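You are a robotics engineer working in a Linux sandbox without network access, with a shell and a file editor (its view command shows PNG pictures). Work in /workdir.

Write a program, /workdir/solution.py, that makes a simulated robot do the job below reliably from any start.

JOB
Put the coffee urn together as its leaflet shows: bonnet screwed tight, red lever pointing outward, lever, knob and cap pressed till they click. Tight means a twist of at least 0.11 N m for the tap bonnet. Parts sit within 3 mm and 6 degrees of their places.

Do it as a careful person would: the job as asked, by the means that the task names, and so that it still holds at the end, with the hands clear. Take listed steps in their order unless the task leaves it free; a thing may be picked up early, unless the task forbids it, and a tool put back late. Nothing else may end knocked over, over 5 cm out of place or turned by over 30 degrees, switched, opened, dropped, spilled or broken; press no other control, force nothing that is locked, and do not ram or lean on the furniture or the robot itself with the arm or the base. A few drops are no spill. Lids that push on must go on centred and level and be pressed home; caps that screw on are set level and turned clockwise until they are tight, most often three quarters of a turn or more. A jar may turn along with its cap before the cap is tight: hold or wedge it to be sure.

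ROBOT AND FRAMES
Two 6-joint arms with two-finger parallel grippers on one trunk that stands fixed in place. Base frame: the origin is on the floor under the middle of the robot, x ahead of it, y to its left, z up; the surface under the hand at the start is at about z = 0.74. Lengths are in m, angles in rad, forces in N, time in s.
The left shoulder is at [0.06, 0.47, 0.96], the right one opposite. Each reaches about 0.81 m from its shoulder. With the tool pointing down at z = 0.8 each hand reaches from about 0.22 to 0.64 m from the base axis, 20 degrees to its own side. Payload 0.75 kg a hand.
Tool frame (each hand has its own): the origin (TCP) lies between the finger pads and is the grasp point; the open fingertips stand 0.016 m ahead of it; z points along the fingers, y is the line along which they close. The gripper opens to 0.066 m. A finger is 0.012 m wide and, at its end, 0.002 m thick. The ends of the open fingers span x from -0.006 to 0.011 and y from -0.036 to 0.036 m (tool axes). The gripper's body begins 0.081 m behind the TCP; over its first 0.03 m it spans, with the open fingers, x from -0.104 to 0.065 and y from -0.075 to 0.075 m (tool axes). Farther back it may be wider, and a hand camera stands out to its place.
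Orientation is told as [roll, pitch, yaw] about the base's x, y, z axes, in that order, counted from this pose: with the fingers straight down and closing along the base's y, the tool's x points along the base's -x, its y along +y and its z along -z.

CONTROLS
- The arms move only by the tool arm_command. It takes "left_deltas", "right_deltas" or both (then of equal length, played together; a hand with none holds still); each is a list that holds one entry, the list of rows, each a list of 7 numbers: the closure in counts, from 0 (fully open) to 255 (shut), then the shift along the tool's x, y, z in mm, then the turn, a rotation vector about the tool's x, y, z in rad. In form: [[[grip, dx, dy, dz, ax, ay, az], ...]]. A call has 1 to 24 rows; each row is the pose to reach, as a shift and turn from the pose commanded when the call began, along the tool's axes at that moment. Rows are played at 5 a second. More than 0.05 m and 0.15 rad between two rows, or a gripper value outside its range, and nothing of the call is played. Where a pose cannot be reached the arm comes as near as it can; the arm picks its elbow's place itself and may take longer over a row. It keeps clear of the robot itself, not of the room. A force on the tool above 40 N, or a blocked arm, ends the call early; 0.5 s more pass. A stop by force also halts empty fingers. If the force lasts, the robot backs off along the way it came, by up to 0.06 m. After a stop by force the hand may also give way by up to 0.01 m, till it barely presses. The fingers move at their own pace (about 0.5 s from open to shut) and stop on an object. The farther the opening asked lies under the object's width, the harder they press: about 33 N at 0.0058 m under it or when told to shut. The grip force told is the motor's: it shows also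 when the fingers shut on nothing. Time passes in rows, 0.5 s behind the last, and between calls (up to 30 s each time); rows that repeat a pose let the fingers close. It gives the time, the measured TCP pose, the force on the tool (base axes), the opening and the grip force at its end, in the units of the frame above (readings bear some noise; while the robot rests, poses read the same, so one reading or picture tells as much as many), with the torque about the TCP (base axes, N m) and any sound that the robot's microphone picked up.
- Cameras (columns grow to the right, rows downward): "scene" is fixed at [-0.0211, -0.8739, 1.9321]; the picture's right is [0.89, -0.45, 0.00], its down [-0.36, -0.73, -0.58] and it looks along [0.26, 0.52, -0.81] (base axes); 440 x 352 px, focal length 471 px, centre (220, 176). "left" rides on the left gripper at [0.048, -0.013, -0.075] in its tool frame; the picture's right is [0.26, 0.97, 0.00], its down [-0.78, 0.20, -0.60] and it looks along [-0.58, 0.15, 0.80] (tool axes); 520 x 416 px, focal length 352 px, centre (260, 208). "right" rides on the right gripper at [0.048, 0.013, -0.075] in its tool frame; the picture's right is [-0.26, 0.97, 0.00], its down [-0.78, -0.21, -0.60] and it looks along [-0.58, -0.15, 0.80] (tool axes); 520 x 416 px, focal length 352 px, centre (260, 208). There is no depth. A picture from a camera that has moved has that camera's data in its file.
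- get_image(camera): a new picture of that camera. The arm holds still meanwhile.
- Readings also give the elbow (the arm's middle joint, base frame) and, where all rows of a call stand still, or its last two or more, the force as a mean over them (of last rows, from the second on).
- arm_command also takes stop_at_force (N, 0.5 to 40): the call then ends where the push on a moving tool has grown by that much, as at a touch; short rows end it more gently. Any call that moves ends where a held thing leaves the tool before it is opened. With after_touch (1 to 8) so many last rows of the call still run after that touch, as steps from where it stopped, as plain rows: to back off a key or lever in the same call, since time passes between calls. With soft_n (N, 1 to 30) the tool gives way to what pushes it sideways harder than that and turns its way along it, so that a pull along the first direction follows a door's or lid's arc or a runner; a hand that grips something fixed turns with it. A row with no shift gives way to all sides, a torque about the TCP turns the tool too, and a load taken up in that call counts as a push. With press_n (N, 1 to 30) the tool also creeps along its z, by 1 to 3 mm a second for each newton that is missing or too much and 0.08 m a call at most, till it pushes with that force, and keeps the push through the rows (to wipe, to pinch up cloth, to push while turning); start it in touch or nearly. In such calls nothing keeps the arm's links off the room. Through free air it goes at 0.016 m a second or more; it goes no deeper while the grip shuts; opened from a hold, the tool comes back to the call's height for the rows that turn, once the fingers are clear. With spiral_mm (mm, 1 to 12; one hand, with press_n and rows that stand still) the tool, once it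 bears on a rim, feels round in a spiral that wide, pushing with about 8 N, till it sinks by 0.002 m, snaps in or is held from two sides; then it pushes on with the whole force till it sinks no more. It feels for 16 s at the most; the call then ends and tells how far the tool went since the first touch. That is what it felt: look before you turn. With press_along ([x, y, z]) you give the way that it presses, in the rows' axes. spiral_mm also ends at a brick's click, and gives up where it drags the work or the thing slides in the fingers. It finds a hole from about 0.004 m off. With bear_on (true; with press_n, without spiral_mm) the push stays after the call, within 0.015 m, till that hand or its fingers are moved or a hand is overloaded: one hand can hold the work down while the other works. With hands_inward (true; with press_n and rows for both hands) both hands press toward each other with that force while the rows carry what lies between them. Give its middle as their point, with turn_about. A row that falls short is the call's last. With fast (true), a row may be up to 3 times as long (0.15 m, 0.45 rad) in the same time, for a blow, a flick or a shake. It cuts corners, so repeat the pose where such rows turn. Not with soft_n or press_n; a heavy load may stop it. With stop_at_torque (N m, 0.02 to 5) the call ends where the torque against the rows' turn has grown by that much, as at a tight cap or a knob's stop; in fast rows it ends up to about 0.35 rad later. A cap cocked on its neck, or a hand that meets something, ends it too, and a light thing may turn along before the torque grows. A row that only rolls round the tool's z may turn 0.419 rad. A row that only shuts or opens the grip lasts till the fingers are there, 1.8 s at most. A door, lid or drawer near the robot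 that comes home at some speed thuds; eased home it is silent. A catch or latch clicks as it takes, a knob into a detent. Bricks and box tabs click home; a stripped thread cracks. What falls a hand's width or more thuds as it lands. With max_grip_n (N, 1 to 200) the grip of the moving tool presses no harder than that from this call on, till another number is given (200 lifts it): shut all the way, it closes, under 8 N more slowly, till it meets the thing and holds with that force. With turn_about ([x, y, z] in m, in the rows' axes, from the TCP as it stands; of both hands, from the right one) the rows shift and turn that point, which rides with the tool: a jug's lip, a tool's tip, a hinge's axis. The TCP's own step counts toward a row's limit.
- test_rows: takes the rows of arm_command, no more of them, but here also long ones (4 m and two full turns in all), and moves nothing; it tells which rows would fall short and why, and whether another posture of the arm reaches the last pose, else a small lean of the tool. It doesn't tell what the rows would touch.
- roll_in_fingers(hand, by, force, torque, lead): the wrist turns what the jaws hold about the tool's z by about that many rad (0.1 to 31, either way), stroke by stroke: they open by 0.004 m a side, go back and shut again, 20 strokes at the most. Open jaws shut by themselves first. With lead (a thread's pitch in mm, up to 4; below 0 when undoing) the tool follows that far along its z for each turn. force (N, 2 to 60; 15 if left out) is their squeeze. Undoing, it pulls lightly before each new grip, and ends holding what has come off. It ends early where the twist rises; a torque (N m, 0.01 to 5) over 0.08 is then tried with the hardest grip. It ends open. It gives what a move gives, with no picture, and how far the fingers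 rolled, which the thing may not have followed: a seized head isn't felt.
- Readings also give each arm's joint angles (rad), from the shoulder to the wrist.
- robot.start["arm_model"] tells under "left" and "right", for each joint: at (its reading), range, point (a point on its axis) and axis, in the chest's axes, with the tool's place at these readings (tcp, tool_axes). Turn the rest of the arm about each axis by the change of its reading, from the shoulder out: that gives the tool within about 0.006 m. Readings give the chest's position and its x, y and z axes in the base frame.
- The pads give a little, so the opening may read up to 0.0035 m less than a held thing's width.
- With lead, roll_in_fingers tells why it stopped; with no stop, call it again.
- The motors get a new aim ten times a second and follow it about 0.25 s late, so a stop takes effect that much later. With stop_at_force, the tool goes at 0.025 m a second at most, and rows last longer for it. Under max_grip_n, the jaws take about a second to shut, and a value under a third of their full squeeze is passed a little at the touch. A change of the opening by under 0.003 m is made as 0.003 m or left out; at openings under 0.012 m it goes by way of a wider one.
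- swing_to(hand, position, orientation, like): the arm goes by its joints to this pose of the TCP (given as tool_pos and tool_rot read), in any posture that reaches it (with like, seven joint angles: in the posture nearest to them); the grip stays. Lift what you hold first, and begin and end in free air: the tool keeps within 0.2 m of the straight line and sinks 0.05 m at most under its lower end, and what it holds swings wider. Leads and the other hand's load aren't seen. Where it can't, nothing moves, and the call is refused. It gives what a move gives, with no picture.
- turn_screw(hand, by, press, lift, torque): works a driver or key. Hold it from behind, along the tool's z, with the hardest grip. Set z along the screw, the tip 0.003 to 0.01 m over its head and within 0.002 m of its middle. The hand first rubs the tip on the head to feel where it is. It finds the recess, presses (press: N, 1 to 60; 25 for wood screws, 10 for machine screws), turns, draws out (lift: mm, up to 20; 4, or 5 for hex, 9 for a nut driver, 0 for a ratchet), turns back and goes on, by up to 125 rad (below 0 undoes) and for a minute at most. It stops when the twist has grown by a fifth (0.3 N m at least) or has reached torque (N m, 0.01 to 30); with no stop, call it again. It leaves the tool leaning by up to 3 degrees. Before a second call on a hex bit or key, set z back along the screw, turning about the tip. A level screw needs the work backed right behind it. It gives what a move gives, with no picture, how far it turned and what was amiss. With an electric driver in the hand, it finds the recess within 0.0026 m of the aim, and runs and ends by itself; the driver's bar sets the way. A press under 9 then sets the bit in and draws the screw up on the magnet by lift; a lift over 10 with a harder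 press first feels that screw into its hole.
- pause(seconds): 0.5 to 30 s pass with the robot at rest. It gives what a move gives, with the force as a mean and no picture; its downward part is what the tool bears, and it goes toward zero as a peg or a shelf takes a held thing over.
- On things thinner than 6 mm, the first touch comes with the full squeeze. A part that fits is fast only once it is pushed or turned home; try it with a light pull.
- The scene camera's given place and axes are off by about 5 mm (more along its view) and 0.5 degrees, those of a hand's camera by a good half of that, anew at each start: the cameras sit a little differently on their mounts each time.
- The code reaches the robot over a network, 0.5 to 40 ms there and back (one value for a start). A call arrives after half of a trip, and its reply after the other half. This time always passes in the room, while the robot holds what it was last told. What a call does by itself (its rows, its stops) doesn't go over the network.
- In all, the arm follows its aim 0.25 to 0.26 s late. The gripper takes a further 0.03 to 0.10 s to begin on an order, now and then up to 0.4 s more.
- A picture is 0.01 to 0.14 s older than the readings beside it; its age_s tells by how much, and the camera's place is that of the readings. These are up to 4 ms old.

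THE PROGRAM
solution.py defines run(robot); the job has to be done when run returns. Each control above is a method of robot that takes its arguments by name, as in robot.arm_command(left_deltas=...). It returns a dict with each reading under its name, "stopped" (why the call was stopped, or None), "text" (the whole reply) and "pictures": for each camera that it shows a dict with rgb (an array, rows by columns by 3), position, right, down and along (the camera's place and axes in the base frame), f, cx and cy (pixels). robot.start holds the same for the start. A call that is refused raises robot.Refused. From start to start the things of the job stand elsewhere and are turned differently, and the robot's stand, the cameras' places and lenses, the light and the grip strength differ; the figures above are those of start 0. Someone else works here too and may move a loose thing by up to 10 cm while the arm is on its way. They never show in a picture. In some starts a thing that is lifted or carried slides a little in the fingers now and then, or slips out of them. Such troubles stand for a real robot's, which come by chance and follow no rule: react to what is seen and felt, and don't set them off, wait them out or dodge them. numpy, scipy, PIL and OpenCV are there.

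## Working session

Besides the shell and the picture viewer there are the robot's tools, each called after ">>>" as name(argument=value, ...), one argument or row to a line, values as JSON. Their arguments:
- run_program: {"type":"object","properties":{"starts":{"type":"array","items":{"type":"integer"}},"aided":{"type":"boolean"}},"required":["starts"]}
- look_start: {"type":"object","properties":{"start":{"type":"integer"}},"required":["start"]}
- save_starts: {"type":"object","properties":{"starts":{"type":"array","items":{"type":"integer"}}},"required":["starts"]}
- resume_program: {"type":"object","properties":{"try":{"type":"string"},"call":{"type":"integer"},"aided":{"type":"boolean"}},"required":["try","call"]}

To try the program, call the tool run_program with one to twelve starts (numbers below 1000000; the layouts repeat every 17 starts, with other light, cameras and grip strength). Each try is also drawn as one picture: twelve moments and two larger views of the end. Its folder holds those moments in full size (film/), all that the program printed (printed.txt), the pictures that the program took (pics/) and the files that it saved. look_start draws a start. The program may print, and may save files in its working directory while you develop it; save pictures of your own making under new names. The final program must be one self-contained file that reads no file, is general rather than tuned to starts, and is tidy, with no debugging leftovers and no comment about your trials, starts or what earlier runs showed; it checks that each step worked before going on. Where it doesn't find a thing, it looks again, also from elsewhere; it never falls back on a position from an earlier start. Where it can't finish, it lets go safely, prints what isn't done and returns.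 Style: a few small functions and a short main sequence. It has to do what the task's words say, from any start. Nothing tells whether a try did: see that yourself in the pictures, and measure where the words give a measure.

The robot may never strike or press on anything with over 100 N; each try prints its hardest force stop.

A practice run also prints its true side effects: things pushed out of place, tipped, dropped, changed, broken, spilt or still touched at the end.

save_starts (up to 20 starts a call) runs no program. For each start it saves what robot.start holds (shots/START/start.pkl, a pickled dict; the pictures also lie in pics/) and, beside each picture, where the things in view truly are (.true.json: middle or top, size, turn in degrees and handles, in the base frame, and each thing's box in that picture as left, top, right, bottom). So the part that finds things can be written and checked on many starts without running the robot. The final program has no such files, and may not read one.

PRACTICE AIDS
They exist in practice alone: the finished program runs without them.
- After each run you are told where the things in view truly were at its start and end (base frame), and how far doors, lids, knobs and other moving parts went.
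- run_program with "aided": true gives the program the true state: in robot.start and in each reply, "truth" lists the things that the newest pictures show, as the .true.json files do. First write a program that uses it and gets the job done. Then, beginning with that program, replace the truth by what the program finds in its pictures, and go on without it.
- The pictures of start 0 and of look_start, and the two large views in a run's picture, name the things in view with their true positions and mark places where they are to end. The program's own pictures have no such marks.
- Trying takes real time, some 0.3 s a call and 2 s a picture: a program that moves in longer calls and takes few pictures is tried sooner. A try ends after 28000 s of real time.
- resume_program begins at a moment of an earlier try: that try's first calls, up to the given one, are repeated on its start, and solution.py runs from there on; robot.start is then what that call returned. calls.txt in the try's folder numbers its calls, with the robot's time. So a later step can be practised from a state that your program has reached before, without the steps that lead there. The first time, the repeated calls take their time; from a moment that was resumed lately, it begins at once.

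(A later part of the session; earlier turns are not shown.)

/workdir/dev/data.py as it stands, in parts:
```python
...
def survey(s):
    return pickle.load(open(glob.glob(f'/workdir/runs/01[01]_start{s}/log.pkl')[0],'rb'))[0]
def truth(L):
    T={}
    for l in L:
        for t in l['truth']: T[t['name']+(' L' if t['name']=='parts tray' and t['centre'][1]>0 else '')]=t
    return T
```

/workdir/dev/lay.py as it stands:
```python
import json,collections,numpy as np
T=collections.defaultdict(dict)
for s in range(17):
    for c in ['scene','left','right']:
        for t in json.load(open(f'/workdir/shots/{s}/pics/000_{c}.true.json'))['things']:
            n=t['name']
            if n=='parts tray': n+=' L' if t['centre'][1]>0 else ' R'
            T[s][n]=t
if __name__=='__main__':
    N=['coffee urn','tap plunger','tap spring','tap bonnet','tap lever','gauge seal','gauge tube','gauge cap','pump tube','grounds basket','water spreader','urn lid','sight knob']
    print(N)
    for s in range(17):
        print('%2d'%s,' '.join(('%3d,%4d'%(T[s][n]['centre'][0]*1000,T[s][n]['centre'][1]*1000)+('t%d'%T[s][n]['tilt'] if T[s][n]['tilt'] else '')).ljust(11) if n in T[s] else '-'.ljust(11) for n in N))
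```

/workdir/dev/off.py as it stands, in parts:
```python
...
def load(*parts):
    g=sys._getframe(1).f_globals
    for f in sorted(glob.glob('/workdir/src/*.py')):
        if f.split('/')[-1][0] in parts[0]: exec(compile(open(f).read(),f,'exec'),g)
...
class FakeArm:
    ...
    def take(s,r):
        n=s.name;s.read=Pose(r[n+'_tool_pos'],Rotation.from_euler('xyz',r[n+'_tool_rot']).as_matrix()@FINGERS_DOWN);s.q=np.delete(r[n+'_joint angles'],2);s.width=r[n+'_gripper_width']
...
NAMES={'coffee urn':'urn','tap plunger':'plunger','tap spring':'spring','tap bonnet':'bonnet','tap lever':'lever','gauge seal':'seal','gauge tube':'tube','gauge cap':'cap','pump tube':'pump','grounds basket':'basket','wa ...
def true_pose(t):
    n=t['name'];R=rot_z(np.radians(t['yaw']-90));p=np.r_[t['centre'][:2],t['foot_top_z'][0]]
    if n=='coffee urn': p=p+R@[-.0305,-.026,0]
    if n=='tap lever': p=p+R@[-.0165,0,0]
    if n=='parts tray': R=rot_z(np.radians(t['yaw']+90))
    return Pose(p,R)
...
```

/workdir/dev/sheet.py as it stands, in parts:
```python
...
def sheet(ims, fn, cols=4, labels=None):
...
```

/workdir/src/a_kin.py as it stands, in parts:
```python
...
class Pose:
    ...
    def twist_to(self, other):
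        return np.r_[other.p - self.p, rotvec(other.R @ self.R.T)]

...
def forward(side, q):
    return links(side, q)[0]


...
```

```bash
cd /workdir && cat src/b_view.py src/c_model.py
```

```text
# ---------------------------------------------------------------- pictures

def nominal_mount(side):
    along, right = np.array([-0.5767, 0.1528 * side, 0.8025]), np.array([0.2561 * side, 0.9666, 0])
    return Pose([0.0481, -0.0129 * side, -0.075], Rotation.from_matrix(np.c_[right, np.cross(along, right), along]).as_matrix())


def finger_outline(sign, width):
    """A finger's silhouette in the tool frame: root, three corners of the tip, root."""
    corners = np.array([(24.6, 24.3, -55), (7.5, 1.8, 16), (7.5, 0, 16), (-2.1, 0, 16), (-22.1, 4.2, -55)])
    return (corners * MM + [0, width / 2, 0]) * [1, sign, 1]


def sample(image, pixels):
    """Interpolated values of an image, with its channels along the last axis."""
    flat = pixels.reshape(-1, 2).astype(np.float32)
    padded = np.pad(flat, ((0, 1024 - len(flat) % 1024), (0, 0))).reshape(-1, 1024, 2)
    values = cv2.remap(image, padded, None, cv2.INTER_LINEAR)
    return values.reshape(padded.size // 2, -1)[:len(flat)].reshape(pixels.shape[:-1] + (values.size * 2 // padded.size,))


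class View:
    """A hand camera's picture with the readings that go with it."""

    def __init__(self, arm, picture):
        self.arm, self.read, self.q, self.width = arm, arm.read, arm.q, arm.width
        self.rgb, self.f = picture["rgb"], picture["f"]
        self.centre = np.array([picture["cx"], picture["cy"]]) - 0.5
        smooth = cv2.GaussianBlur(np.sqrt(self.rgb.astype(np.float32) + 4), (0, 0), 0.8) * 8
        self.slopes = cv2.Sobel(smooth, -1, 1, 0, ksize=1), cv2.Sobel(smooth, -1, 0, 1, ksize=1)
        self.place()
        self.mask_fingers()

    def place(self):
        self.tool = self.arm.corrected(self.read, self.q)
        self.camera = self.tool @ self.arm.mount

    def mask_fingers(self):
        hidden = np.zeros(self.rgb.shape[:2], np.uint8)
        for sign in (-1, 1):
            outline = finger_outline(sign, self.width)
            rear = np.array([(38, 0, -50), (38, 60, -50), (-30, 2, -72), (-30, 60, -72)]) * MM
            solid = np.r_[outline, (rear + [0, self.width / 2, 0]) * [1, sign, 1]]
            pixels = self.pixels(self.tool.out(solid)).round().astype(np.int32)
            for corners in (pixels[:5], pixels[[0, 4, 5, 6, 7, 8]]):
                cv2.fillConvexPoly(hidden, cv2.convexHull(corners), 1)
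        self.clear = 1 - cv2.dilate(hidden, np.ones((7, 7)))
        self.clear[:3] = self.clear[-3:] = self.clear[:, :3] = self.clear[:, -3:] = 0

    def tints(self):
        """Brightness, blueness and redness of each pixel, all relative to the table's."""
        logs = np.log(cv2.GaussianBlur(self.rgb.astype(np.float32) + 6, (0, 0), 0.7) / self.arm.table_colour)
        return (logs @ [[0, 0, 1], [1, -1, -1], [0, 1, 0]]).astype(np.float32)

    def pixels(self, points):
        local = self.camera.into(points)
        return self.centre + self.f * local[..., :2] / np.maximum(local[..., 2:], 1e-3)

    def on_level(self, pixels, z):
        """Where the rays through these pixels meet the height z."""
        rays = np.c_[(pixels - self.centre) / self.f, np.ones(len(pixels))] @ self.camera.R.T
        return self.camera.p + rays * (z - self.camera.p[2]) / np.minimum(rays[:, 2:], -1e-3)

    def shows(self, pixels):
        return sample(self.clear, pixels)[..., 0] > 0

    def normals(self, points, tangents):
        pixels = self.pixels(points)
        along = unit(self.pixels(points + 1e-4 * tangents) - pixels)
        return pixels, along[..., ::-1] * [-1, 1]

    def edge_strength(self, pixels, normals):
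        """How much more the picture changes across an edge than along it."""
        gx, gy = (sample(slope, pixels) for slope in self.slopes)
        nx, ny = normals[..., :1].astype(np.float32), normals[..., 1:].astype(np.float32)
        return np.maximum(norm(gx * nx + gy * ny) - norm(gx * ny - gy * nx), 0) / np.sqrt(3)

    def nearest_edges(self, pixels, normals, reach):
        """Distance along each normal to the likeliest edge, and a weight for it."""
        steps = np.arange(-reach - 0.5, reach + 0.51, 0.5)
        strength = self.edge_strength(pixels[:, None] + normals[:, None] * steps[:, None], normals[:, None])
        before, here, after = strength[:, :-2], strength[:, 1:-1], strength[:, 2:]
        score = ((here >= before) & (here > after)) * here / (here + 4) * np.exp(-1.4 * (steps[1:-1] / reach) ** 2)
        best = np.arange(len(pixels)), score.argmax(1)
        a, b, c = before[best], here[best], after[best]
        distance = steps[1:-1][best[1]] + 0.25 * np.clip((a - c) / np.minimum(a - 2 * b + c, -1e-6), -1, 1)
        return distance, (score[best] > 0) * (b / (b + 4)) ** 2 / (1 + (distance / (0.3 * reach)) ** 2)


# ------------------------------------------------------------- calibration

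def calibrate_mount(arm, views):
    """Places the camera on the hand so that the open fingers appear where they do."""
    brightest = cv2.GaussianBlur(np.max([view.rgb for view in views], 0)[..., 1], (0, 0), 0.7)
    dark = (brightest < 0.65 * np.median(brightest[:80])).astype(np.uint8)
    outside, inside = (cv2.distanceTransform(part, cv2.DIST_L2, 5) for part in (1 - dark, dark))
    distance = cv2.GaussianBlur(outside - inside + (dark - 0.5).astype(np.float32), (0, 0), 1)
    points = []
    for sign in (-1, 1):
        root, outer, inner, far, far_root = finger_outline(sign, arm.width)
        points += [np.linspace(outer, 0.55 * outer + 0.45 * root, 14), np.linspace(inner, far, 8)[1:-1],
                   np.linspace(far, 0.5 * (far + far_root), 14)]
    points, view = np.vstack(points), views[0]

    def misfit(shift):
        arm.mount = nominal_mount(arm.side) + shift * MM
        view.place()
        return np.r_[sample(distance, view.pixels(view.tool.out(points)))[:, 0], shift / 3]

    starts = [np.array(shift, float) for shift in itertools.product((-4, 4), repeat=3)]
    fits = [least_squares(misfit, start, loss="cauchy", diff_step=0.03) for start in starts]
    misfit(min(fits, key=lambda result: result.cost).x)


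def calibrate_colour(arm, views):
    """Learns how the bare table looks to this camera."""
    grid = np.mgrid[10:510:8, 10:400:8].reshape(2, -1).T.astype(float)
    colours = []
    for view in views:
        x, y, _ = view.on_level(grid, TABLE).T
        colours.append(sample(view.rgb, grid[view.shows(grid) & (x > 0.2) & (x < 0.7) & (np.abs(y) < 0.5)]))
    colours = np.vstack(colours) + 6.0
    arm.table_colour = np.median(colours[colours[:, 2] < 0.98 * colours[:, 1]], 0)


def tray_border(view):
    """Pixels where the blue tray meets the green table."""
    _, blue, red = view.tints().transpose(2, 0, 1)
    tray = cv2.morphologyEx((blue > 0.2).astype(np.uint8), cv2.MORPH_OPEN, np.ones((3, 3)))
    table = cv2.erode((np.hypot(blue, red) < 0.07).astype(np.uint8), np.ones((5, 5)))
    near = cv2.dilate(table, np.ones((11, 11))) & cv2.dilate(cv2.erode(tray, np.ones((9, 9))), np.ones((15, 15)))
    rims = cv2.findContours(tray, cv2.RETR_EXTERNAL, cv2.CHAIN_APPROX_NONE)[0]
    pixels = np.vstack([np.zeros((0, 2), int)] + [rim[::3, 0] for rim in rims if len(rim) > 150])
    pixels = pixels[near[pixels[:, 1], pixels[:, 0]] > 0].astype(float)
    ground = view.on_level(pixels, TABLE)
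    return pixels[view.shows(pixels) & (ground[:, 1] * view.arm.side > 0) & (norm(ground - view.camera.p) < 0.6)]


def outside_tray(tray, points):
    """Signed distance of points from a tray's outline, seen from above."""
    beyond = np.abs(tray.into(points)[..., :2]) - [0.1505, 0.1205]
    return norm(np.maximum(beyond, 0)) + np.minimum(beyond.max(-1), 0) - 0.012


def calibrate_arm(arm, views):
    """Finds the joints' zero errors that make all views agree on the tray. Returns the tray's pose."""
    borders = [tray_border(view) for view in views]
    if sum(len(border) > 30 for border in borders) < 3:
        raise Trouble("a tray is not in view")
    mount = arm.mount
    spread = np.r_[0.02, 0.007, 0.007, [0.04] * 3, [0.0007] * 3, [0.005] * 3, 0.008, 0.003]

    def misfit(x):
        arm.zero, twist, shift = np.split(x[3:] * spread, [6, 12])
        arm.mount, arm.shift = mount.nudged(twist), np.r_[shift, 0]
        tray, errors = Pose([x[0], x[1], TABLE], rot_z(x[2])), []
        for view, border in zip(views, borders):
            view.place()
            errors.append(np.min([outside_tray(tray, view.on_level(border, TABLE + z)) for z in (0.002, 0.012)], 0))
        return np.concatenate(errors) + 0.0004, tray

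    def cost(x, scale):
        errors = misfit(x)[0] / scale
        tool_error = np.mean([view.tool.p - view.read.p for view in views], 0)[:2] - [-0.0015, 0]
        return np.r_[0.25 * np.sign(errors) * np.sqrt(np.log1p(errors**2)), x[3:], tool_error / 0.003]

    ground = np.vstack([view.on_level(border, TABLE) for view, border in zip(views, borders)])
    x = np.r_[np.percentile(ground[:, :2], (3, 97), axis=0).mean(0), np.zeros(15)]
    for scale in (0.02, 0.008, 0.003, 0.001):
        x = least_squares(cost, x, args=[scale], x_scale=np.r_[0.01, 0.01, 0.03, np.ones(14)], max_nfev=15).x
    errors, tray = misfit(x)
    if np.mean(np.abs(errors) < 0.002) < 0.6:
        raise Trouble("the views disagree about a tray")
    return tray


# ------------------------------------------------------------------ shapes

class Lathe:
    """A solid of revolution, given by (radius, height) corners in mm, standing at (x, y)."""

    def __init__(self, corners, at=(0, 0)):
        self.corners = np.array(corners, float).reshape(-1, 2) * MM
        self.origin = Pose(np.r_[at, 0] * MM)
        self.radius, self.top = self.corners.max(0)

    def outline(self, eye, step):
        """Points and tangents of the creases and of the silhouette seen from the eye."""
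        pieces, facing = [], bearing(eye)
        for r, z in self.corners[self.corners[:, 0] > 0]:
            a = facing + np.linspace(0, 2 * np.pi, int(np.clip(2 * np.pi * r / step, 10, 120)), endpoint=False)
            pieces.append(np.c_[r * np.cos(a), r * np.sin(a), z + 0 * a, -np.sin(a), np.cos(a), 0 * a])
        for (r0, z0), (r1, z1) in zip(self.corners, self.corners[1:]):
            if z1 - z0 > 0.002:
                cosine = (r0 + (r1 - r0) * (eye[2] - z0) / (z1 - z0)) / (norm(eye[:2]) + 1e-9)
                for a in facing + np.arccos(cosine) * np.array([-1, 1]) if abs(cosine) < 1 else ():
                    ends = [[(r + 3e-5) * np.cos(a), (r + 3e-5) * np.sin(a), z] for r, z in ((r0, z0), (r1, z1))]
                    pieces.append(segment(*np.array(ends), step))
        return np.vstack(pieces)

    def hides(self, points, eye):
        rays = unit(eye - points)
        (r0, z0), (dr, dz) = self.corners[:-1].T, np.diff(self.corners, axis=0).T
        (x, y, z), (dx, dy, dh) = points.T[:, :, None], rays.T[:, :, None] + 1e-9
        flat = dz == 0
        t = (z0 - z) / dh
        r = np.hypot(x + t * dx, y + t * dy)
        hit = flat & (t > 4e-4) & ((r - r0) * (r - r0 - dr) <= 0)
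        dz = np.where(flat, 1, dz)
        g, h = r0 + dr / dz * (z - z0), dr / dz * dh
        a, b, c = dx**2 + dy**2 - h**2 + 1e-12, x * dx + y * dy - g * h, x**2 + y**2 - g**2
        discriminant = b * b - a * c
        for sign in (-1, 1):
            t = (sign * np.sqrt(np.abs(discriminant)) - b) / a
            hit |= ~flat & (discriminant > 1e-12) & (t > 4e-4) & (np.abs((z + t * dh - z0) / dz - 0.5) <= 0.5)
        return hit.any(1)

    def distance(self, points):
        r, z = norm(points[:, :2])[:, None], points[:, 2:]
        low, high = np.minimum(self.corners[:-1], self.corners[1:]), np.maximum(self.corners[:-1], self.corners[1:])
        inner = np.where(low[:, 0] > 0, low[:, 0], -1)
        gaps = np.maximum(np.maximum(r - high[:, 0], inner - r), np.maximum(z - high[:, 1], -z))
        return gaps.min(1)


class Box:
    """A block between two corners in mm, turned by an angle about the vertical."""

    def __init__(self, low, high, angle=0):
        low, high = np.array(low) * MM, np.array(high) * MM
        self.half, self.origin = (high - low) / 2, Pose(R=rot_z(angle)) @ Pose((low + high) / 2)
        self.radius, self.top = norm(self.half[:2]), high[2]

    def outline(self, eye, step):
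        corners = np.array(list(itertools.product((-1, 1), repeat=3)))
        return np.vstack([segment(a * self.half, b * self.half, step)
                          for a, b in itertools.combinations(corners, 2) if (a != b).sum() == 1])

    def hides(self, points, eye):
        rays = unit(eye - points) + 1e-9
        enter, leave = ((sign * np.sign(rays) * (self.half - 1e-4) - points) / rays for sign in (-1, 1))
        return leave.min(1) > np.maximum(enter.max(1), 0)

    def distance(self, points):
        return (np.abs(points) - self.half).max(1)


def segment(a, b, step):
    count = int(np.clip(norm(b - a) / step, 1, 40))
    return np.c_[a + (b - a) * (np.arange(count)[:, None] + 0.5) / count, np.tile(unit(b - a), (count, 1))]


def peg(x, y, radius, top):
    return Lathe([0, 0, radius, 0, radius, top, 0, top], (x, y))


SHAPES = {
    "urn": [Lathe([0, 5, 85.7, 5, 85.7, 26, 80, 27, 80, 174.5, 77.2, 174.5, 77.2, 30, 0, 30]),
            Lathe([0, 19.5, 5, 19.5, 5, 33, 13.8, 34, 13.8, 71, 10.4, 71, 8.9, 69.5, 8.9, 45, 0, 45], (133, 0)),
            Lathe([0, 34.5, 13.8, 34.5, 13.8, 58.3, 11.8, 58.3, 10.4, 57, 10.4, 38, 0, 38], (0, 124))],
    "plunger": [Lathe([0, 0, 7, 0, 8.5, 1.5, 8.5, 27, 11.7, 27, 11.7, 29.3, 3.4, 29.3, 3.4, 65, 0, 65])],
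    "spring": [Lathe([4.4, 0, 6.2, 0, 6.2, 16.3, 4.4, 16.3, 4.4, 0])],
    "bonnet": [Lathe([0, 0, 18.3, 0, 18.3, 33.6, 5.9, 33.6, 4.2, 31.8, 4.2, 20, 0, 20])],
    "lever": [Lathe([0, 0, 9, 0, 9, 19, 8, 20, 0, 20]), Box((8, -6.5, 11), (42, 6.5, 18))],
    "seal": [Lathe([6.3, 0, 8.6, 0, 10, 1.5, 10, 26.5, 7.6, 26.5, 6.3, 25.2, 6.3, 0])],
    "tube": [Lathe([0, 0, 6, 0, 6, 121.6, 0, 121.6])],
    "cap": [Lathe([0, 0, 10, 0, 10, 15.5, 8.5, 17, 0, 17])],
    "pump": [Lathe([0, 0, 22, 0, 24.8, 3.6, 6, 16.6, 6, 66, 11, 66, 11, 68.5, 6, 68.5, 6, 144, 4.5, 145.7, 0, 145.7])],
    "basket": [Lathe([0, 0, 55, 0, 55, 47.4, 52.3, 47.4, 52.3, 3.6, 9.8, 3.6, 9.8, 45.5, 6.5, 45.5, 6.5, 1, 0, 1])],
    "spreader": [Lathe([0, 0, 57, 0, 57, 3, 11.7, 3, 11.7, 19, 6.6, 19, 6.6, 1, 0, 1])],
    "lid": [Lathe([0, 0, 75, 0, 75, 9, 83.4, 9, 83.4, 10.5, 20, 23.4, 20, 38.4, 14.1, 38.4, 14.1, 20.5, 0, 20.5])],
    "knob": [Lathe([0, 0, 13, 0, 13, 11, 18, 12.5, 18, 25, 13, 29.4, 0, 29.4])],
    "right tray": [peg(35, -85, 9.6, 29), peg(-29.5, 80.5, 12, 18)],
    "left tray": [],
}
FITTINGS = {
    "urn": [Box((78, -18, 140), (108, 18, 166), angle) for angle in np.radians([-35, 145])]
           + [Box((78, -7, 36), (125, 7, 58), angle) for angle in (0, np.pi / 2)],
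    "right tray": [peg(-30.5, 15.5, 4, 14), peg(-92, 78.5, 4, 14), Box((-127, 69, 0), (-120, 88, 15))],
    "left tray": [Box((-126, y - 4, 0), (-55, y + 4, 12)) for y in (-80.5, 0)],
}
TRAY_RIM = [Box((x - 3, -133, 0), (x + 3, 133, 12.5)) for x in (-160, 160)] + [Box((-163, y - 3, 0), (163, y + 3, 12.5)) for y in (-130, 130)]


class Body:
    """A thing of known shape, with its pose and the uncertainty of that pose."""

    def __init__(self, name, pose):
        self.name, self.pose, self.solids = name, pose, SHAPES[name]
        self.bulk = self.solids + FITTINGS.get(name, []) + TRAY_RIM * name.endswith("tray")
        self.covariance = spread(3 * MM, 2 * MM, 0.02, 0.03)

    def hides(self, points, eye):
        hidden = np.zeros(len(points), bool)
        for solid in self.solids:
            frame = self.pose @ solid.origin
            hidden |= solid.hides(frame.into(points), frame.into(eye))
        return hidden

    def edges(self, view, others=(), gap=2.5):
        """Visible points of the outline with their tangents, about `gap` pixels apart."""
        eye, pieces = view.camera.p, []
        for solid in self.solids:
            frame = self.pose @ solid.origin
            outline = solid.outline(frame.into(eye), gap * norm(frame.p - eye) / view.f)
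            pieces.append(np.c_[frame.out(outline[:, :3]), outline[:, 3:] @ frame.R.T])
        outline = np.vstack(pieces)
        for body in (self, *others):
            if body is self or body.name not in ("tube", "knob") and norm(body.pose.p - self.pose.p) < 0.25:
                outline = outline[~body.hides(outline[:, :3], eye)]
        return outline[:, :3], outline[:, 3:]

    def distance(self, points):
        gaps = np.full(len(points), 0.05)
        for solid in self.bulk:
            local = (self.pose @ solid.origin).into(points)
            near = (np.abs(local[:, :2]).max(1) < solid.radius + 0.03) & (local[:, 2] < solid.top + 0.03)
            gaps[near] = np.minimum(gaps[near], solid.distance(local[near]))
        return gaps


def spread(sideways, height, lean, turn):
    return np.diag(np.square([sideways, sideways, height, lean, lean, turn]))


# ----------------------------------------------------------------- fitting

def outline_match(view, points, tangents):
    """For outlines along the first axes: how well each shows in the picture (0 to 1), and its share in view."""
    pixels, normals = view.normals(points, tangents)
    shown = view.shows(pixels)
    strength = view.edge_strength(pixels, normals)
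    return (shown * strength / (strength + 4)).sum(-1) / (shown.sum(-1) + 6), shown.mean(-1)


def image_motion(view, points, normals):
    """Pixels that points move along their normals for each metre of shift."""
    local = view.camera.into(points)
    return (np.c_[normals, -(normals * local[:, :2]).sum(1) / local[:, 2]] * view.f / local[:, 2:]) @ view.camera.R.T


def best_shift(body, view, others):
    """The shift, within the body's uncertainty, at which its outline shows best."""
    points, tangents = body.edges(view, others, 3)
    inside = (np.abs(view.pixels(points) - view.centre) < view.centre).all(1)
    if view.shows(view.pixels(points)).sum() < 12:
        return None
    chosen = np.flatnonzero(inside)[::1 + inside.sum() // 160]
    points, tangents, covariance = points[chosen], tangents[chosen], body.covariance[:3, :3]
    motion = image_motion(view, np.tile(points.mean(0), (2, 1)), np.eye(2))
    in_pixels = motion @ covariance @ motion.T + np.eye(2)
    reach = np.minimum(3 * np.sqrt(np.diag(in_pixels)), 75) // 1.5
    offsets = 1.5 * np.mgrid[-reach[0]:reach[0] + 1, -reach[1]:reach[1] + 1].reshape(2, -1).T
    unlikely = (offsets @ np.linalg.inv(in_pixels) * offsets).sum(1)
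    offsets, unlikely = offsets[unlikely < 10], unlikely[unlikely < 10]
    shifts = offsets @ np.linalg.inv(in_pixels) @ motion @ covariance
    score = outline_match(view, points + shifts[:, None], tangents)[0] - 0.006 * unlikely
    return shifts[score.argmax()]


def refit(body, view, others=()):
    """Updates the body's pose from a picture. Returns how well its outline shows, or 0 when out of view."""
    others = [other for other in others if other is not body]
    prior, certainty = body.pose, np.linalg.inv(body.covariance)
    shift = best_shift(body, view, others)
    if shift is None:
        return 0.0
    body.pose = prior + shift
    for reach in (7, 5, 4, 3, 2, 2):
        points, tangents = body.edges(view, others)
        pixels, normals = view.normals(points, tangents)
        distance, weight = view.nearest_edges(pixels, normals, reach)
        weight *= view.shows(pixels)
        weight *= 60 / (weight.sum() + 60)
        motion = image_motion(view, points, normals)
        rows = np.c_[motion, np.cross(points - body.pose.p, motion)]
        information = certainty + rows.T @ (rows * weight[:, None])
        pull = rows.T @ (weight * distance) + certainty @ body.pose.twist_to(prior)
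        body.pose = body.pose.nudged(np.linalg.solve(information, pull))
    body.covariance = np.linalg.inv(information)
    return outline_match(view, *body.edges(view, others))[0]
```

```bash
cd /workdir && cat dev/off.py dev/base.py dev/e5.py dev/data.py; python3 dev/lay.py
```

```text
from data import *; from sheet import *
import glob,time
def load(*parts):
    g=sys._getframe(1).f_globals
    for f in sorted(glob.glob('/workdir/src/*.py')):
        if f.split('/')[-1][0] in parts[0]: exec(compile(open(f).read(),f,'exec'),g)
load('abc')
class FakeArm:
    def __init__(s,name):
        s.name=name;s.side=1 if name=='left' else -1;s.zero=np.zeros(6);s.shift=np.zeros(3);s.mount=nominal_mount(s.side)
    def take(s,r):
        n=s.name;s.read=Pose(r[n+'_tool_pos'],Rotation.from_euler('xyz',r[n+'_tool_rot']).as_matrix()@FINGERS_DOWN);s.q=np.delete(r[n+'_joint angles'],2);s.width=r[n+'_gripper_width']
    def corrected(s,read,q): return forward(s.side,q+s.zero)@forward(s.side,q).inv()@read+s.shift
def views_of(L,arm):
    V=[]
    for l in L:
        if l['arm']==arm.name: arm.take(l['r']);V.append(View(arm,l['pic']))
    return V
def dots(im,uv,col=(255,255,0),scale=1,rad=0):
    for u,v in uv:
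        if abs(u)<5000 and abs(v)<5000: cv2.circle(im,(int(round((u+.5)*scale-.5)),int(round((v+.5)*scale-.5))),rad,col,-1)

def calibrated(L,n):
    a=FakeArm(n);V=views_of(L,a);calibrate_mount(a,V);calibrate_colour(a,V)
    for v in V: v.place();v.mask_fingers()
    return a,V,calibrate_arm(a,V)
def cached(s):
    import os
    L=survey(s);fn=f'/tmp/cal{s}.pkl';out={}
    if not os.path.exists(fn):
        d={}
        for n in('right','left'):
            a,V,t=calibrated(L,n);d[n]=(a.zero,a.shift,a.mount.p,a.mount.R,a.table_colour,t.p,t.R)
        pickle.dump(d,open(fn,'wb'))
    for n,d in pickle.load(open(fn,'rb')).items():
        a=FakeArm(n);a.zero,a.shift,a.mount,a.table_colour=d[0],d[1],Pose(d[2],d[3]),d[4];out[n]=(a,views_of(L,a),Pose(d[5],d[6]))
    return out,truth(L)
NAMES={'coffee urn':'urn','tap plunger':'plunger','tap spring':'spring','tap bonnet':'bonnet','tap lever':'lever','gauge seal':'seal','gauge tube':'tube','gauge cap':'cap','pump tube':'pump','grounds basket':'basket','water spreader':'spreader','urn lid':'lid','sight knob':'knob','parts tray':'right tray','parts tray L':'left tray'}
def true_pose(t):
    n=t['name'];R=rot_z(np.radians(t['yaw']-90));p=np.r_[t['centre'][:2],t['foot_top_z'][0]]
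    if n=='coffee urn': p=p+R@[-.0305,-.026,0]
    if n=='tap lever': p=p+R@[-.0165,0,0]
    if n=='parts tray': R=rot_z(np.radians(t['yaw']+90))
    return Pose(p,R)
def overlay(v,bodies,others=(),centre=None,half=None,size=400,g=.7):
    if centre is None: M=np.array([[-1.,0,519],[0,-1,415]]);wh=(520,416);k=1
    else:
        c=v.pixels(centre);k=size/2/(v.f*half/v.camera.into(centre)[2]);M=np.array([[-k,0,size/2+c[0]*k],[0,-k,size/2+c[1]*k]]);wh=(size,size)
    im=cv2.warpAffine(gam(v.rgb,g),M,wh,flags=cv2.INTER_CUBIC)
    for b in bodies:
        uv=v.pixels(b.edges(v,[o for o in others if o is not b],3.5)[0]);dots(im,uv[v.shows(uv)]@M[:,:2].T+M[:,2],rad=int(k>3))
    return im
import numpy as np, pickle, time
from scipy.spatial.transform import Rotation as Rot
R0 = np.diag([-1.0, 1.0, -1.0])
def rpy2R(r): return Rot.from_euler('xyz', r).as_matrix() @ R0
def R2rpy(R): return Rot.from_matrix(R @ R0).as_euler('xyz')
class Arm:
    def __init__(s, robot, name):
        s.robot, s.name, s.grip = robot, name, 0
        s.take(robot.start)
    def take(s, r):
        s.r = r
        s.p = np.array(r[s.name + '_tool_pos']); s.R = rpy2R(r[s.name + '_tool_rot'])
        s.f = np.array(r[s.name + '_contact_force']); s.w = r[s.name + '_gripper_width']
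        s.q = np.array(r[s.name + '_joint angles']); s.tq = np.array(r[s.name + '_wrist_torque'])
        return r
    def rows(s, rows, **kw):
        return s.take(s.robot.arm_command(**{s.name + '_deltas': [[list(map(float, x)) for x in rows]]}, **kw))
    def go(s, p, R=None, step=0.04, turn=0.12, **kw):
        R = s.R if R is None else R
        d = s.R.T @ (np.array(p) - s.p); a = Rot.from_matrix(s.R.T @ R).as_rotvec()
        n = int(max(1, np.ceil(np.linalg.norm(d) / step), np.ceil(np.linalg.norm(a) / turn)))
        m = min(n, 24)
        r = s.rows([[s.grip, *(d * 1000 * k / n), *(a * k / n)] for k in range(1, m + 1)], **kw)
        return s.go(p, R, step, turn, **kw) if n > m else r
    def look(s):
        s.lr = s.robot.get_image(camera=s.name)
        return s.lr['pictures'][s.name]
def cam_pose(arm, eye, target, up=None):
    """tool pose that puts the camera at eye looking at target"""
    sg = 1 if arm == 'left' else -1
    along_t = np.array([-0.58, 0.15 * sg, 0.80]); along_t /= np.linalg.norm(along_t)
    right_t = np.array([0.26 * sg, 0.97, 0]); right_t -= along_t * (along_t @ right_t); right_t /= np.linalg.norm(right_t)
    Ct = np.c_[right_t, np.cross(along_t, right_t), along_t]
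    a = np.array(target, float) - eye; a /= np.linalg.norm(a)
    r = np.cross([0, 0, 1], a) if up is None else np.cross(up, a); r /= np.linalg.norm(r)
    C = np.c_[r, np.cross(a, r), a]
    R = C @ Ct.T
    return np.array(eye) - R @ np.array([0.048, -0.013 * sg, -0.075]), R
LOG = []
def tool(az, tilt, roll=0): return Rz(az) @ Ry(-tilt) @ R0 @ Rz(roll)
def swing(arm, p, R):
    q = ik(arm.name, np.array(p), R)
    if q is None: print('no ik', p); return None
    try: arm.take(arm.robot.swing_to(hand=arm.name, position=list(p), orientation=list(R2rpy(R)), like=list(np.insert(q, 2, 0))))
    except arm.robot.Refused as e: print(e, p); return None
    return q
def snap(arm, tag, qc):
    pic = arm.look()
    LOG.append(dict(tag=tag, arm=arm.name, pic=pic, qc=qc, r={k: v for k, v in arm.r.items() if k not in ('pictures', 'truth')}, truth=arm.lr.get('truth')))
SURVEY = [(0.28, 0.20, 1.03, -0.3, -0.4), (0.50, 0.22, 1.03, 1.4, -0.4), (0.36, 0.25, 1.02, 0.9, 0.2), (0.43, 0.46, 1.01, 0.3, -0.4), (0.52, 0.39, 1.02, -1.1, -0.4), (0.25, 0.52, 1.02, -1.5, -0.4), (0.33, 0.28, 1.02, -0.9, 0.15)]
def run(robot):
    A = Arm(robot, 'right'); L = Arm(robot, 'left'); lag = []; t0 = time.time()
    swing(L, [0.25, 0.45, 1.08], R0)
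    for arm, s in ((A, -1), (L, 1)):
        for x, y, z, h, t in SURVEY:
            q = swing(arm, [x, s * y, z], tool(s * h, t))
            if q is not None: snap(arm, 'survey', q)
        for pos, h, t in (([0.4, s * 0.08, 1.03], -s * 0.85, 0.5), ([0.25, s * 0.45, 1.05], 0, 0)):
            q0 = swing(arm, pos, tool(h, t)); C = list(fk(arm.name, q0)[:2])
            for d in (1, -1):
                rows = []
                for q in (q0 + d * 0.04, q0 + d * 0.04, q0 + d * 0.02, q0, q0):
                    p1, R1 = fk(arm.name, q)[:2]
                    rows.append([0, *(C[1].T @ (p1 - C[0]) * 1000), *Rot.from_matrix(C[1].T @ R1).as_rotvec()])
                try: arm.rows(rows, fast=True)
                except robot.Refused as e: print(e); continue
                lag.append((arm.name, d, q0, np.delete(arm.q, 2) - q0, arm.f))
    pickle.dump((LOG, lag), open('log.pkl', 'wb')); print(time.time() - t0, L.r['t'], time.strftime('%X'))
import sys,pickle,glob,re; sys.path.insert(0,'/workdir/dev')
import numpy as np
np.set_printoptions(precision=1,suppress=True,linewidth=220,floatmode='fixed')
def survey(s):
    return pickle.load(open(glob.glob(f'/workdir/runs/01[01]_start{s}/log.pkl')[0],'rb'))[0]
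def truth(L):
    T={}
    for l in L:
        for t in l['truth']: T[t['name']+(' L' if t['name']=='parts tray' and t['centre'][1]>0 else '')]=t
    return T
['coffee urn', 'tap plunger', 'tap spring', 'tap bonnet', 'tap lever', 'gauge seal', 'gauge tube', 'gauge cap', 'pump tube', 'grounds basket', 'water spreader', 'urn lid', 'sight knob']
 0 494, -76    406,-269    -           301,-550    274,-238    270,-444    455,-450    286,-401    371,-421    500,-320    286, 265t1  483, 267    336, 423   
 1 543, -79    248,-323    323,-480    350,-403    284,-243    292,-335    455,-450    349,-314    470,-542    515,-353    342, 244    491, 321    331, 404   
 2 417, -31    196,-442    -           452,-536    261,-287    303,-324    405,-450    367,-306    266,-442    450,-320    333, 241    480, 323    343, 400   
 3 518,-118    390,-335    290,-446    308,-587    254,-320t26 367,-392    455,-500    389,-521    551,-486    500,-370    360, 175    503, 263    345, 280   
 4 509,  16    368,-176    319,-286    295,-434    263,-156    288,-345    455,-350    451,-459    390,-432    500,-220    343, 399t6  501, 441    294, 507   
 5 536,  -1    408,-209    -           403,-355    311,-237    460,-510    455,-400    402,-256    323,-410    500,-270    317, 294t1  515, 353    270, 461   
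 6 500,-106    289,-320    330,-490    260,-524    238,-286    505,-580    405,-500    543,-524    482,-494    450,-370    279, 201    436, 260    247, 351   
 7 531, -44    246,-483    428,-531    561,-543    251,-249t9  411,-455    455,-450    286,-442    349,-468    481,-314    342, 245    503, 294    328, 383   
 8 502,  20    312,-197    451,-438    304,-354    311,-237    -           455,-400    383,-285    -           500,-270    390, 286    515, 397    360, 389   
 9 508, -15    440,-235    356,-246    434,-502    294,-402t15 650,-327    -           439,-358    587,-388    532,-284    378, 263    532, 330    -          
10 486,  -9    318,-276    318,-432    251,-526    257,-264t15 344,-541    405,-450    480,-528    293,-365    450,-320    307, 261t1  480, 342    338, 372   
11 496,  14    645,-229    397,-364    528,-486    351,-221t15 444,-419    505,-400    422,-281    570,-385    550,-270    365, 327t1  566, 377    424, 459   
12 547,  93    390,-185    303,-308    294,-374    311,-187    596,-277    455,-350    475,-385    554,-340    500,-220    295, 350t1  494, 423    269, 517t7 
13 556,  36    298,-222    621,-369    433,-281    330,-154    465,-372    505,-350    405,-451    648,-453    537,-251    362, 357t1  589, 384    371, 476   
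14 511, -61    360,-263    572,-403    324,-467    291,-239    381,-481    455,-450    271,-455    494,-544    500,-320    288, 275t1  482, 280    340, 413t6 
15 550, -11    353,-214    458,-427    341,-415    314,-181t9  425,-479t90 505,-400    492,-357    376,-341    550,-270    394, 332t1  576, 348    422, 453   
16 530, -79    248,-351    386,-434    391,-531    311,-287    404,-394    455,-450    335,-354    524,-451    500,-320    305, 262t1  482, 280    371, 425   
```

View /workdir/start0/pics/000_scene.png

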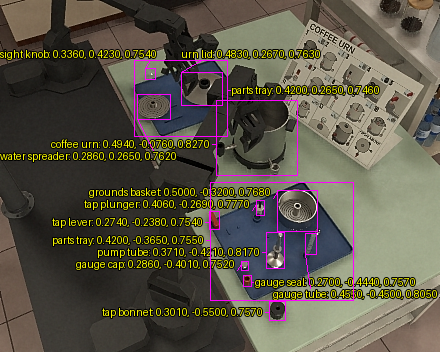

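```bash
cd /workdir/dev && cat sheet.py && python3 - <<'E'
from off import *
L=pickle.load(open('/workdir/runs/006_start0/log.pkl','rb'))
print([(i,l['tag']) for i,l in enumerate(L)])
print(L[0]['truth'][0])
T=truth(survey(17))
for k,t in T.items(): print(k,{a:b for a,b in t.items() if a not in('name','box')})
E
cat ../runs/009_start2/printed.txt | tail -40; ls ../runs/011_start33
```

```text
import numpy as np, cv2
from PIL import Image
def sheet(ims, fn, cols=4, labels=None):
    h=max(i.shape[0] for i in ims); w=max(i.shape[1] for i in ims); rows=(len(ims)+cols-1)//cols
    M=np.zeros((rows*h,cols*w,3),np.uint8)
    for k,i in enumerate(ims):
        i=np.ascontiguousarray(i).copy()
        if i.ndim==2: i=np.dstack([i]*3)
        if labels: cv2.putText(i,str(labels[k]),(3,14),0,0.5,(255,255,0),1,cv2.LINE_AA)
        M[k//cols*h:k//cols*h+i.shape[0],k%cols*w:k%cols*w+i.shape[1]]=i
    Image.fromarray(M).save(fn)
def gam(im,g=0.7): return (255*(im/255.)**g).astype(np.uint8)
[(0, 'tap lever'), (1, 'tap plunger'), (2, 'tap plunger'), (3, 'gauge cap'), (4, 'gauge seal'), (5, 'tap bonnet'), (6, 'pump'), (7, 'pump'), (8, 'tube'), (9, 'basket'), (10, 'basket'), (11, 'spring'), (12, 'tap'), (13, 'tap'), (14, 'tap'), (15, 'gauge'), (16, 'gauge'), (17, 'urn'), (18, 'urn'), (19, 'tap'), (20, 'tap'), (21, 'sight knob'), (22, 'water spreader'), (23, 'water spreader'), (24, 'urn lid'), (25, 'urn lid')]
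{'name': 'coffee urn', 'centre': [0.494, -0.076, 0.827], 'size': [0.224, 0.238, 0.175], 'yaw': -97.0, 'tilt': 0, 'foot_top_z': [0.74, 0.915]}
coffee urn {'centre': [0.494, -0.076, 0.827], 'size': [0.224, 0.238, 0.175], 'yaw': -97.0, 'tilt': 0, 'foot_top_z': [0.74, 0.915]}
pump tube {'centre': [0.371, -0.421, 0.817], 'size': [0.05, 0.05, 0.146], 'yaw': 15.0, 'tilt': 0, 'foot_top_z': [0.744, 0.89]}
grounds basket {'centre': [0.5, -0.32, 0.768], 'size': [0.11, 0.11, 0.048], 'yaw': -90.0, 'tilt': 0, 'foot_top_z': [0.744, 0.792]}
water spreader {'centre': [0.286, 0.265, 0.762], 'size': [0.114, 0.114, 0.019], 'yaw': 107.0, 'tilt': 1, 'foot_top_z': [0.752, 0.773]}
urn lid {'centre': [0.483, 0.267, 0.763], 'size': [0.166, 0.166, 0.039], 'yaw': -113.0, 'tilt': 0, 'foot_top_z': [0.744, 0.783]}
tap plunger {'centre': [0.406, -0.269, 0.777], 'size': [0.023, 0.023, 0.066], 'yaw': -123.0, 'tilt': 0, 'foot_top_z': [0.744, 0.81]}
gauge seal {'centre': [0.27, -0.444, 0.757], 'size': [0.02, 0.02, 0.027], 'yaw': 33.0, 'tilt': 0, 'foot_top_z': [0.744, 0.771]}
gauge tube {'centre': [0.455, -0.45, 0.805], 'size': [0.012, 0.012, 0.122], 'yaw': -90.0, 'tilt': 0, 'foot_top_z': [0.744, 0.866]}
tap bonnet {'centre': [0.301, -0.55, 0.757], 'size': [0.038, 0.038, 0.034], 'yaw': -53.0, 'tilt': 0, 'foot_top_z': [0.74, 0.774]}
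tap lever {'centre': [0.274, -0.238, 0.754], 'size': [0.018, 0.051, 0.02], 'yaw': 176.0, 'tilt': 0, 'foot_top_z': [0.744, 0.764]}
gauge cap {'centre': [0.286, -0.401, 0.752], 'size': [0.02, 0.02, 0.017], 'yaw': 6.0, 'tilt': 0, 'foot_top_z': [0.744, 0.761]}
parts tray {'centre': [0.42, -0.365, 0.755], 'size': [0.265, 0.325, 0.03], 'yaw': -90.0, 'tilt': 0, 'foot_top_z': [0.74, 0.77]}
parts tray L {'centre': [0.42, 0.265, 0.746], 'size': [0.265, 0.325, 0.013], 'yaw': -90.0, 'tilt': 0, 'foot_top_z': [0.74, 0.753]}
tap spring {'centre': [0.521, -0.402, 0.752], 'size': [0.013, 0.013, 0.016], 'yaw': -83.0, 'tilt': 0, 'foot_top_z': [0.744, 0.76]}
coffee urn leaflet {'centre': [0.821, -0.055, 0.873], 'size': [0.42, 0.193, 0.265], 'yaw': -73.0, 'tilt': 0, 'foot_top_z': [0.74, 1.005]}
sight knob {'centre': [0.336, 0.423, 0.754], 'size': [0.036, 0.036, 0.029], 'yaw': -78.0, 'tilt': 0, 'foot_top_z': [0.74, 0.769]}
0 0.0659
60 0.05
120 0.0352
180 0.0189
220 0.01
255 0.0
0 0.0659
60 0.05
120 0.0352
180 0.0189
220 0.01
255 0.0
no ik [0.42, 0.04, 0.96]
0 [0.3174 0.0078 0.8387] [0.7 0.6 2.4] None None
1 [0.3175 0.0078 0.8341] [0.9 1.4 1.8] None None
2 [0.3172 0.0074 0.8293] [0.5 1.  2.2] None None
3 [0.3173 0.0082 0.8271] [ 0.3 -0.2  4.1] None None
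4 [0.3174 0.0088 0.8264] [-1.8 -1.5  9.2] None None
5 [0.3159 0.0105 0.825 ] [-3.6 -5.  13.8] None [([0.417, -0.031, 0.827], 0)]
6 [0.316  0.0106 0.8249] [ -7.2 -12.8  20.5] None None
7 [0.3158 0.0117 0.8248] [ -9.8 -14.6  23.9] None [([0.416, -0.03, 0.828], 0)]
8 [0.3159 0.0133 0.8246] [-10.5 -15.5  27. ] None None
9 [0.3154 0.0153 0.8238] [-11.2 -16.9  28.2] None [([0.415, -0.03, 0.828], 1)]
10 [0.311  0.0175 0.8199] [-11.6 -15.7  27.1] None None
11 [0.3096 0.0193 0.8178] [-11.8 -15.1  29.2] None [([0.406, -0.028, 0.831], 6)]
calls.txt
film
film.png
log.pkl
pics
printed.txt
solution.py
```

```bash
cd /workdir/dev && python3 - <<'E'
from off import *
L=pickle.load(open('/workdir/runs/006_start0/log.pkl','rb'))
idx=[0,1,5,7,8,9,13,15,17,21,23,25]
sheet([cv2.resize(gam(L[i]['pic']['rgb'])[::-1,::-1],(390,312),interpolation=cv2.INTER_AREA) for i in idx],'/workdir/view/a.png',4,[L[i]['tag'] for i in idx])
E
ls ../view
```

```text
a.png
b.png
left.png
m0.png
m1.png
m2.png
right.png
s0.png
s1.png
s2.png
```

View /workdir/view/a.png

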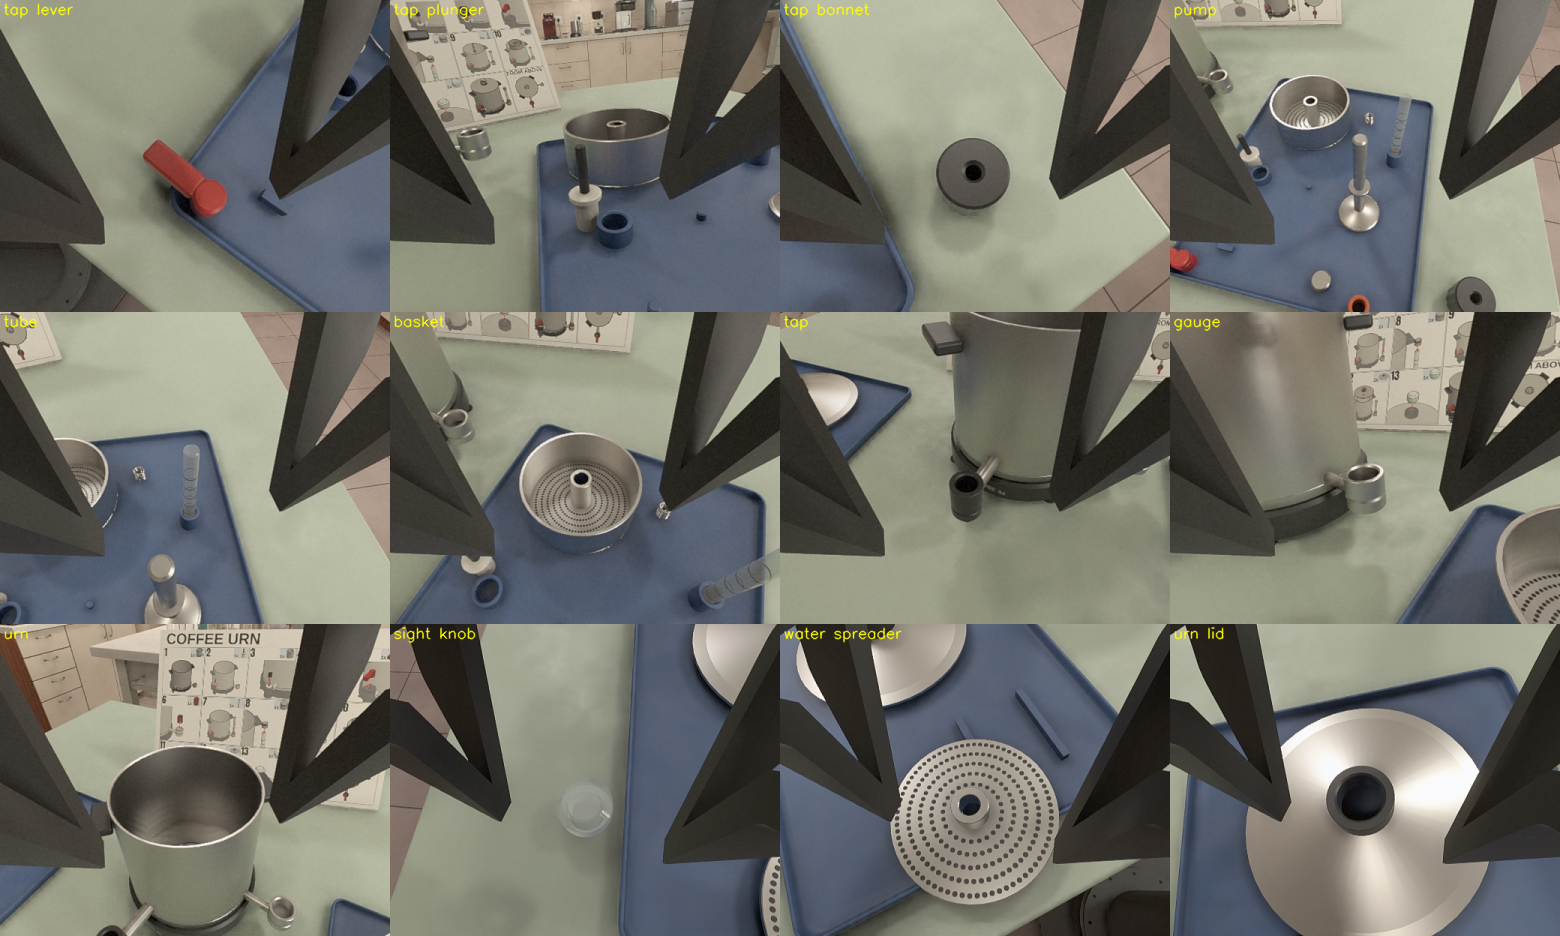

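```bash
cd /workdir/dev && python3 - <<'E'
from off import *
np.set_printoptions(precision=4)
for s in (17,20,29,32):
    L=survey(s);r=L[3]['r']
    a=FakeArm('right');a.take(r);print(r['right_joint angles'],r['right_tool_pos'],forward(-1,a.q).twist_to(a.read)*1000, r.get('chest position'))
print(list(r.keys()));print(r['text'][:900])
np.set_printoptions(precision=3)
for s in range(17,34):
    T=truth(survey(s));u=true_pose(T['coffee urn']);l=T.get('coffee urn leaflet')
    print(s%17,u.p[:2],round(np.degrees(u.yaw)),l and (np.array(l['centre'])-u.p,l['yaw'],l['size']),[k for k in T if k not in NAMES and k!='parts tray L' and 'leaflet' not in k])
d=pickle.load(open('/workdir/shots/0/start.pkl','rb'))
print([ (j['range']) for j in d['arm_model']['right']['joints']] if 'joints' in d['arm_model']['right'] else d['arm_model']['right'])
E
```

```text
[-0.028, 0.307, 0.0, 1.4, 0.105, 1.834, 0.283] [0.4277, -0.46, 1.0041] [ 0.1444  0.0771 -0.2126 -1.7125 -0.1385  1.8305] [0.0002, 0.0001, 0.96]
[-0.028, 0.307, 0.0, 1.398, 0.105, 1.836, 0.286] [0.4274, -0.4605, 1.0046] [-0.2340 -0.4097 -0.3069 -1.4586 -0.1788 -0.2280] [-0.0001, 0.0, 0.9601]
[-0.026, 0.305, 0.0, 1.4, 0.105, 1.833, 0.283] [0.4279, -0.4599, 1.0046] [ 0.2700 -0.5609 -0.3699 -1.6457 -0.2835 -0.4698] [-0.0, -0.0001, 0.9599]
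[-0.028, 0.311, 0.0, 1.395, 0.103, 1.838, 0.284] [0.4281, -0.4599, 1.0044] [ 0.0028  0.5975  0.1888  0.8527  0.8100 -1.5324] [-0.0001, -0.0, 0.9598]
['stopped', 'text', 't', 'left_tool_pos', 'left_tool_rot', 'left_contact_force', 'left_wrist_torque', 'left_gripper_width', 'left_grasp_force', 'left_joint angles', 'left_elbow', 'right_tool_pos', 'right_tool_rot', 'right_contact_force', 'right_wrist_torque', 'right_gripper_width', 'right_grasp_force', 'right_joint angles', 'right_elbow', 'chest position', 'chest axes']
t: 7.5
left_tool_pos: [0.2508, 0.4492, 1.0772]
left_tool_rot: [0.004, 0.012, 0.0]
left_contact_force: [2.9, -0.5, 1.5]
left_wrist_torque: [-0.04, -0.03, -0.01]
left_gripper_width: 0.066
left_grasp_force: 0.1
left_joint angles: [0.11, -0.543, 0.0, 2.016, -0.002, 1.682, 0.108]
left_elbow: [-0.043, 0.4809, 1.2481]
right_tool_pos: [0.4281, -0.4599, 1.0044]
right_tool_rot: [-0.012, 0.416, -0.309]
right_contact_force: [-6.7, 0.2, -1.7]
right_wrist_torque: [-0.07, -0.14, 0.02]
right_gripper_width: 0.066
right_grasp_force: 0.0
right_joint angles: [-0.028, 0.311, 0.0, 1.395, 0.103, 1.838, 0.284]
right_elbow: [0.2079, -0.474, 1.2272]
chest position: [-0.0001, -0.0, 0.9598]
chest axes: [[1.0, 0.0, 0.0], [0.0, 1.0, 0.0], [0.0, 0.0, 1.0]]
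0 [ 0.527 -0.054] 173 (array([ 0.294, -0.001,  0.133]), -73.0, [0.42, 0.193, 0.265]) []
1 [ 0.575 -0.055] 176 (array([ 0.285, -0.034,  0.133]), -99.0, [0.42, 0.193, 0.265]) []
2 [ 0.451 -0.009] 172 (array([0.325, 0.022, 0.133]), -76.0, [0.42, 0.193, 0.265]) []
3 [ 0.539 -0.084] -162 (array([0.286, 0.046, 0.133]), -83.0, [0.42, 0.193, 0.265]) []
4 [0.541 0.040] 177 (array([0.279, 0.131, 0.133]), -86.0, [0.42, 0.193, 0.265]) []
5 [0.568 0.023] 176 (array([0.221, 0.053, 0.133]), -94.0, [0.42, 0.193, 0.265]) []
6 [ 0.534 -0.084] 172 (array([0.266, 0.088, 0.133]), -81.0, [0.42, 0.193, 0.265]) []
7 [ 0.562 -0.019] 178 (array([ 0.278, -0.037,  0.133]), -80.0, [0.42, 0.193, 0.265]) []
8 [0.539 0.035] 162 (array([ 0.290, -0.080,  0.133]), -90.0, [0.42, 0.193, 0.265]) []
9 [ 0.545 -0.000] 161 (array([0.339, 0.118, 0.133]), -101.0, [0.42, 0.193, 0.265]) []
10 [0.517 0.016] 178 (array([ 0.259, -0.161,  0.133]), -79.0, [0.42, 0.193, 0.265]) []
11 [0.533 0.030] 163 None []
12 [0.577 0.120] -179 (array([ 0.223, -0.142,  0.133]), -86.0, [0.42, 0.193, 0.265]) []
13 [0.586 0.063] -179 (array([ 0.261, -0.093,  0.133]), -88.0, [0.42, 0.193, 0.265]) []
14 [ 0.548 -0.045] 163 (array([ 0.272, -0.029,  0.133]), -105.0, [0.42, 0.193, 0.265]) []
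15 [0.586 0.007] 166 (array([ 0.297, -0.143,  0.133]), -80.0, [0.42, 0.193, 0.265]) []
16 [ 0.561 -0.054] 178 (array([ 0.259, -0.054,  0.133]), -80.0, [0.42, 0.193, 0.265]) []
{'at': [0.72239, 0.17767, 0.0, 1.44723, 0.0007, 1.53205, 0.71593], 'range': [[-3.05433, 3.05433], [-1.81514, 1.22173], [0.0, 0.0], [0.03491, 3.10669], [-3.05433, 3.05433], [-1.8326, 2.19911], [-3.05433, 3.05433]], 'point': [[0.06, -0.47, -0.048], [0.06, -0.47, 0.0], [0.06, -0.47, 0.0], [0.1438, -0.3962, 0.2847], [0.2936, -0.2641, 0.2739], [0.3685, -0.1981, 0.2685], [0.3672, -0.1991, 0.1638]], 'axis': [[0.0, 0.0, 1.0], [-0.6612, 0.7502, 0.0], [0.0, 0.0, 0.0], [-0.6612, 0.7502, 0.0], [0.7491, 0.6602, -0.0541], [-0.6612, 0.7502, 0.0007], [-0.012, -0.0097, -0.9999]], 'slides': [False, False, False, False, False, False, False], 'tcp': [0.3662, -0.2001, 0.0688], 'tool_axes': [[-0.9999, -0.0056, 0.0113], [-0.0057, 0.9999, -0.0096], [-0.0112, -0.0097, -0.9999]]}
```

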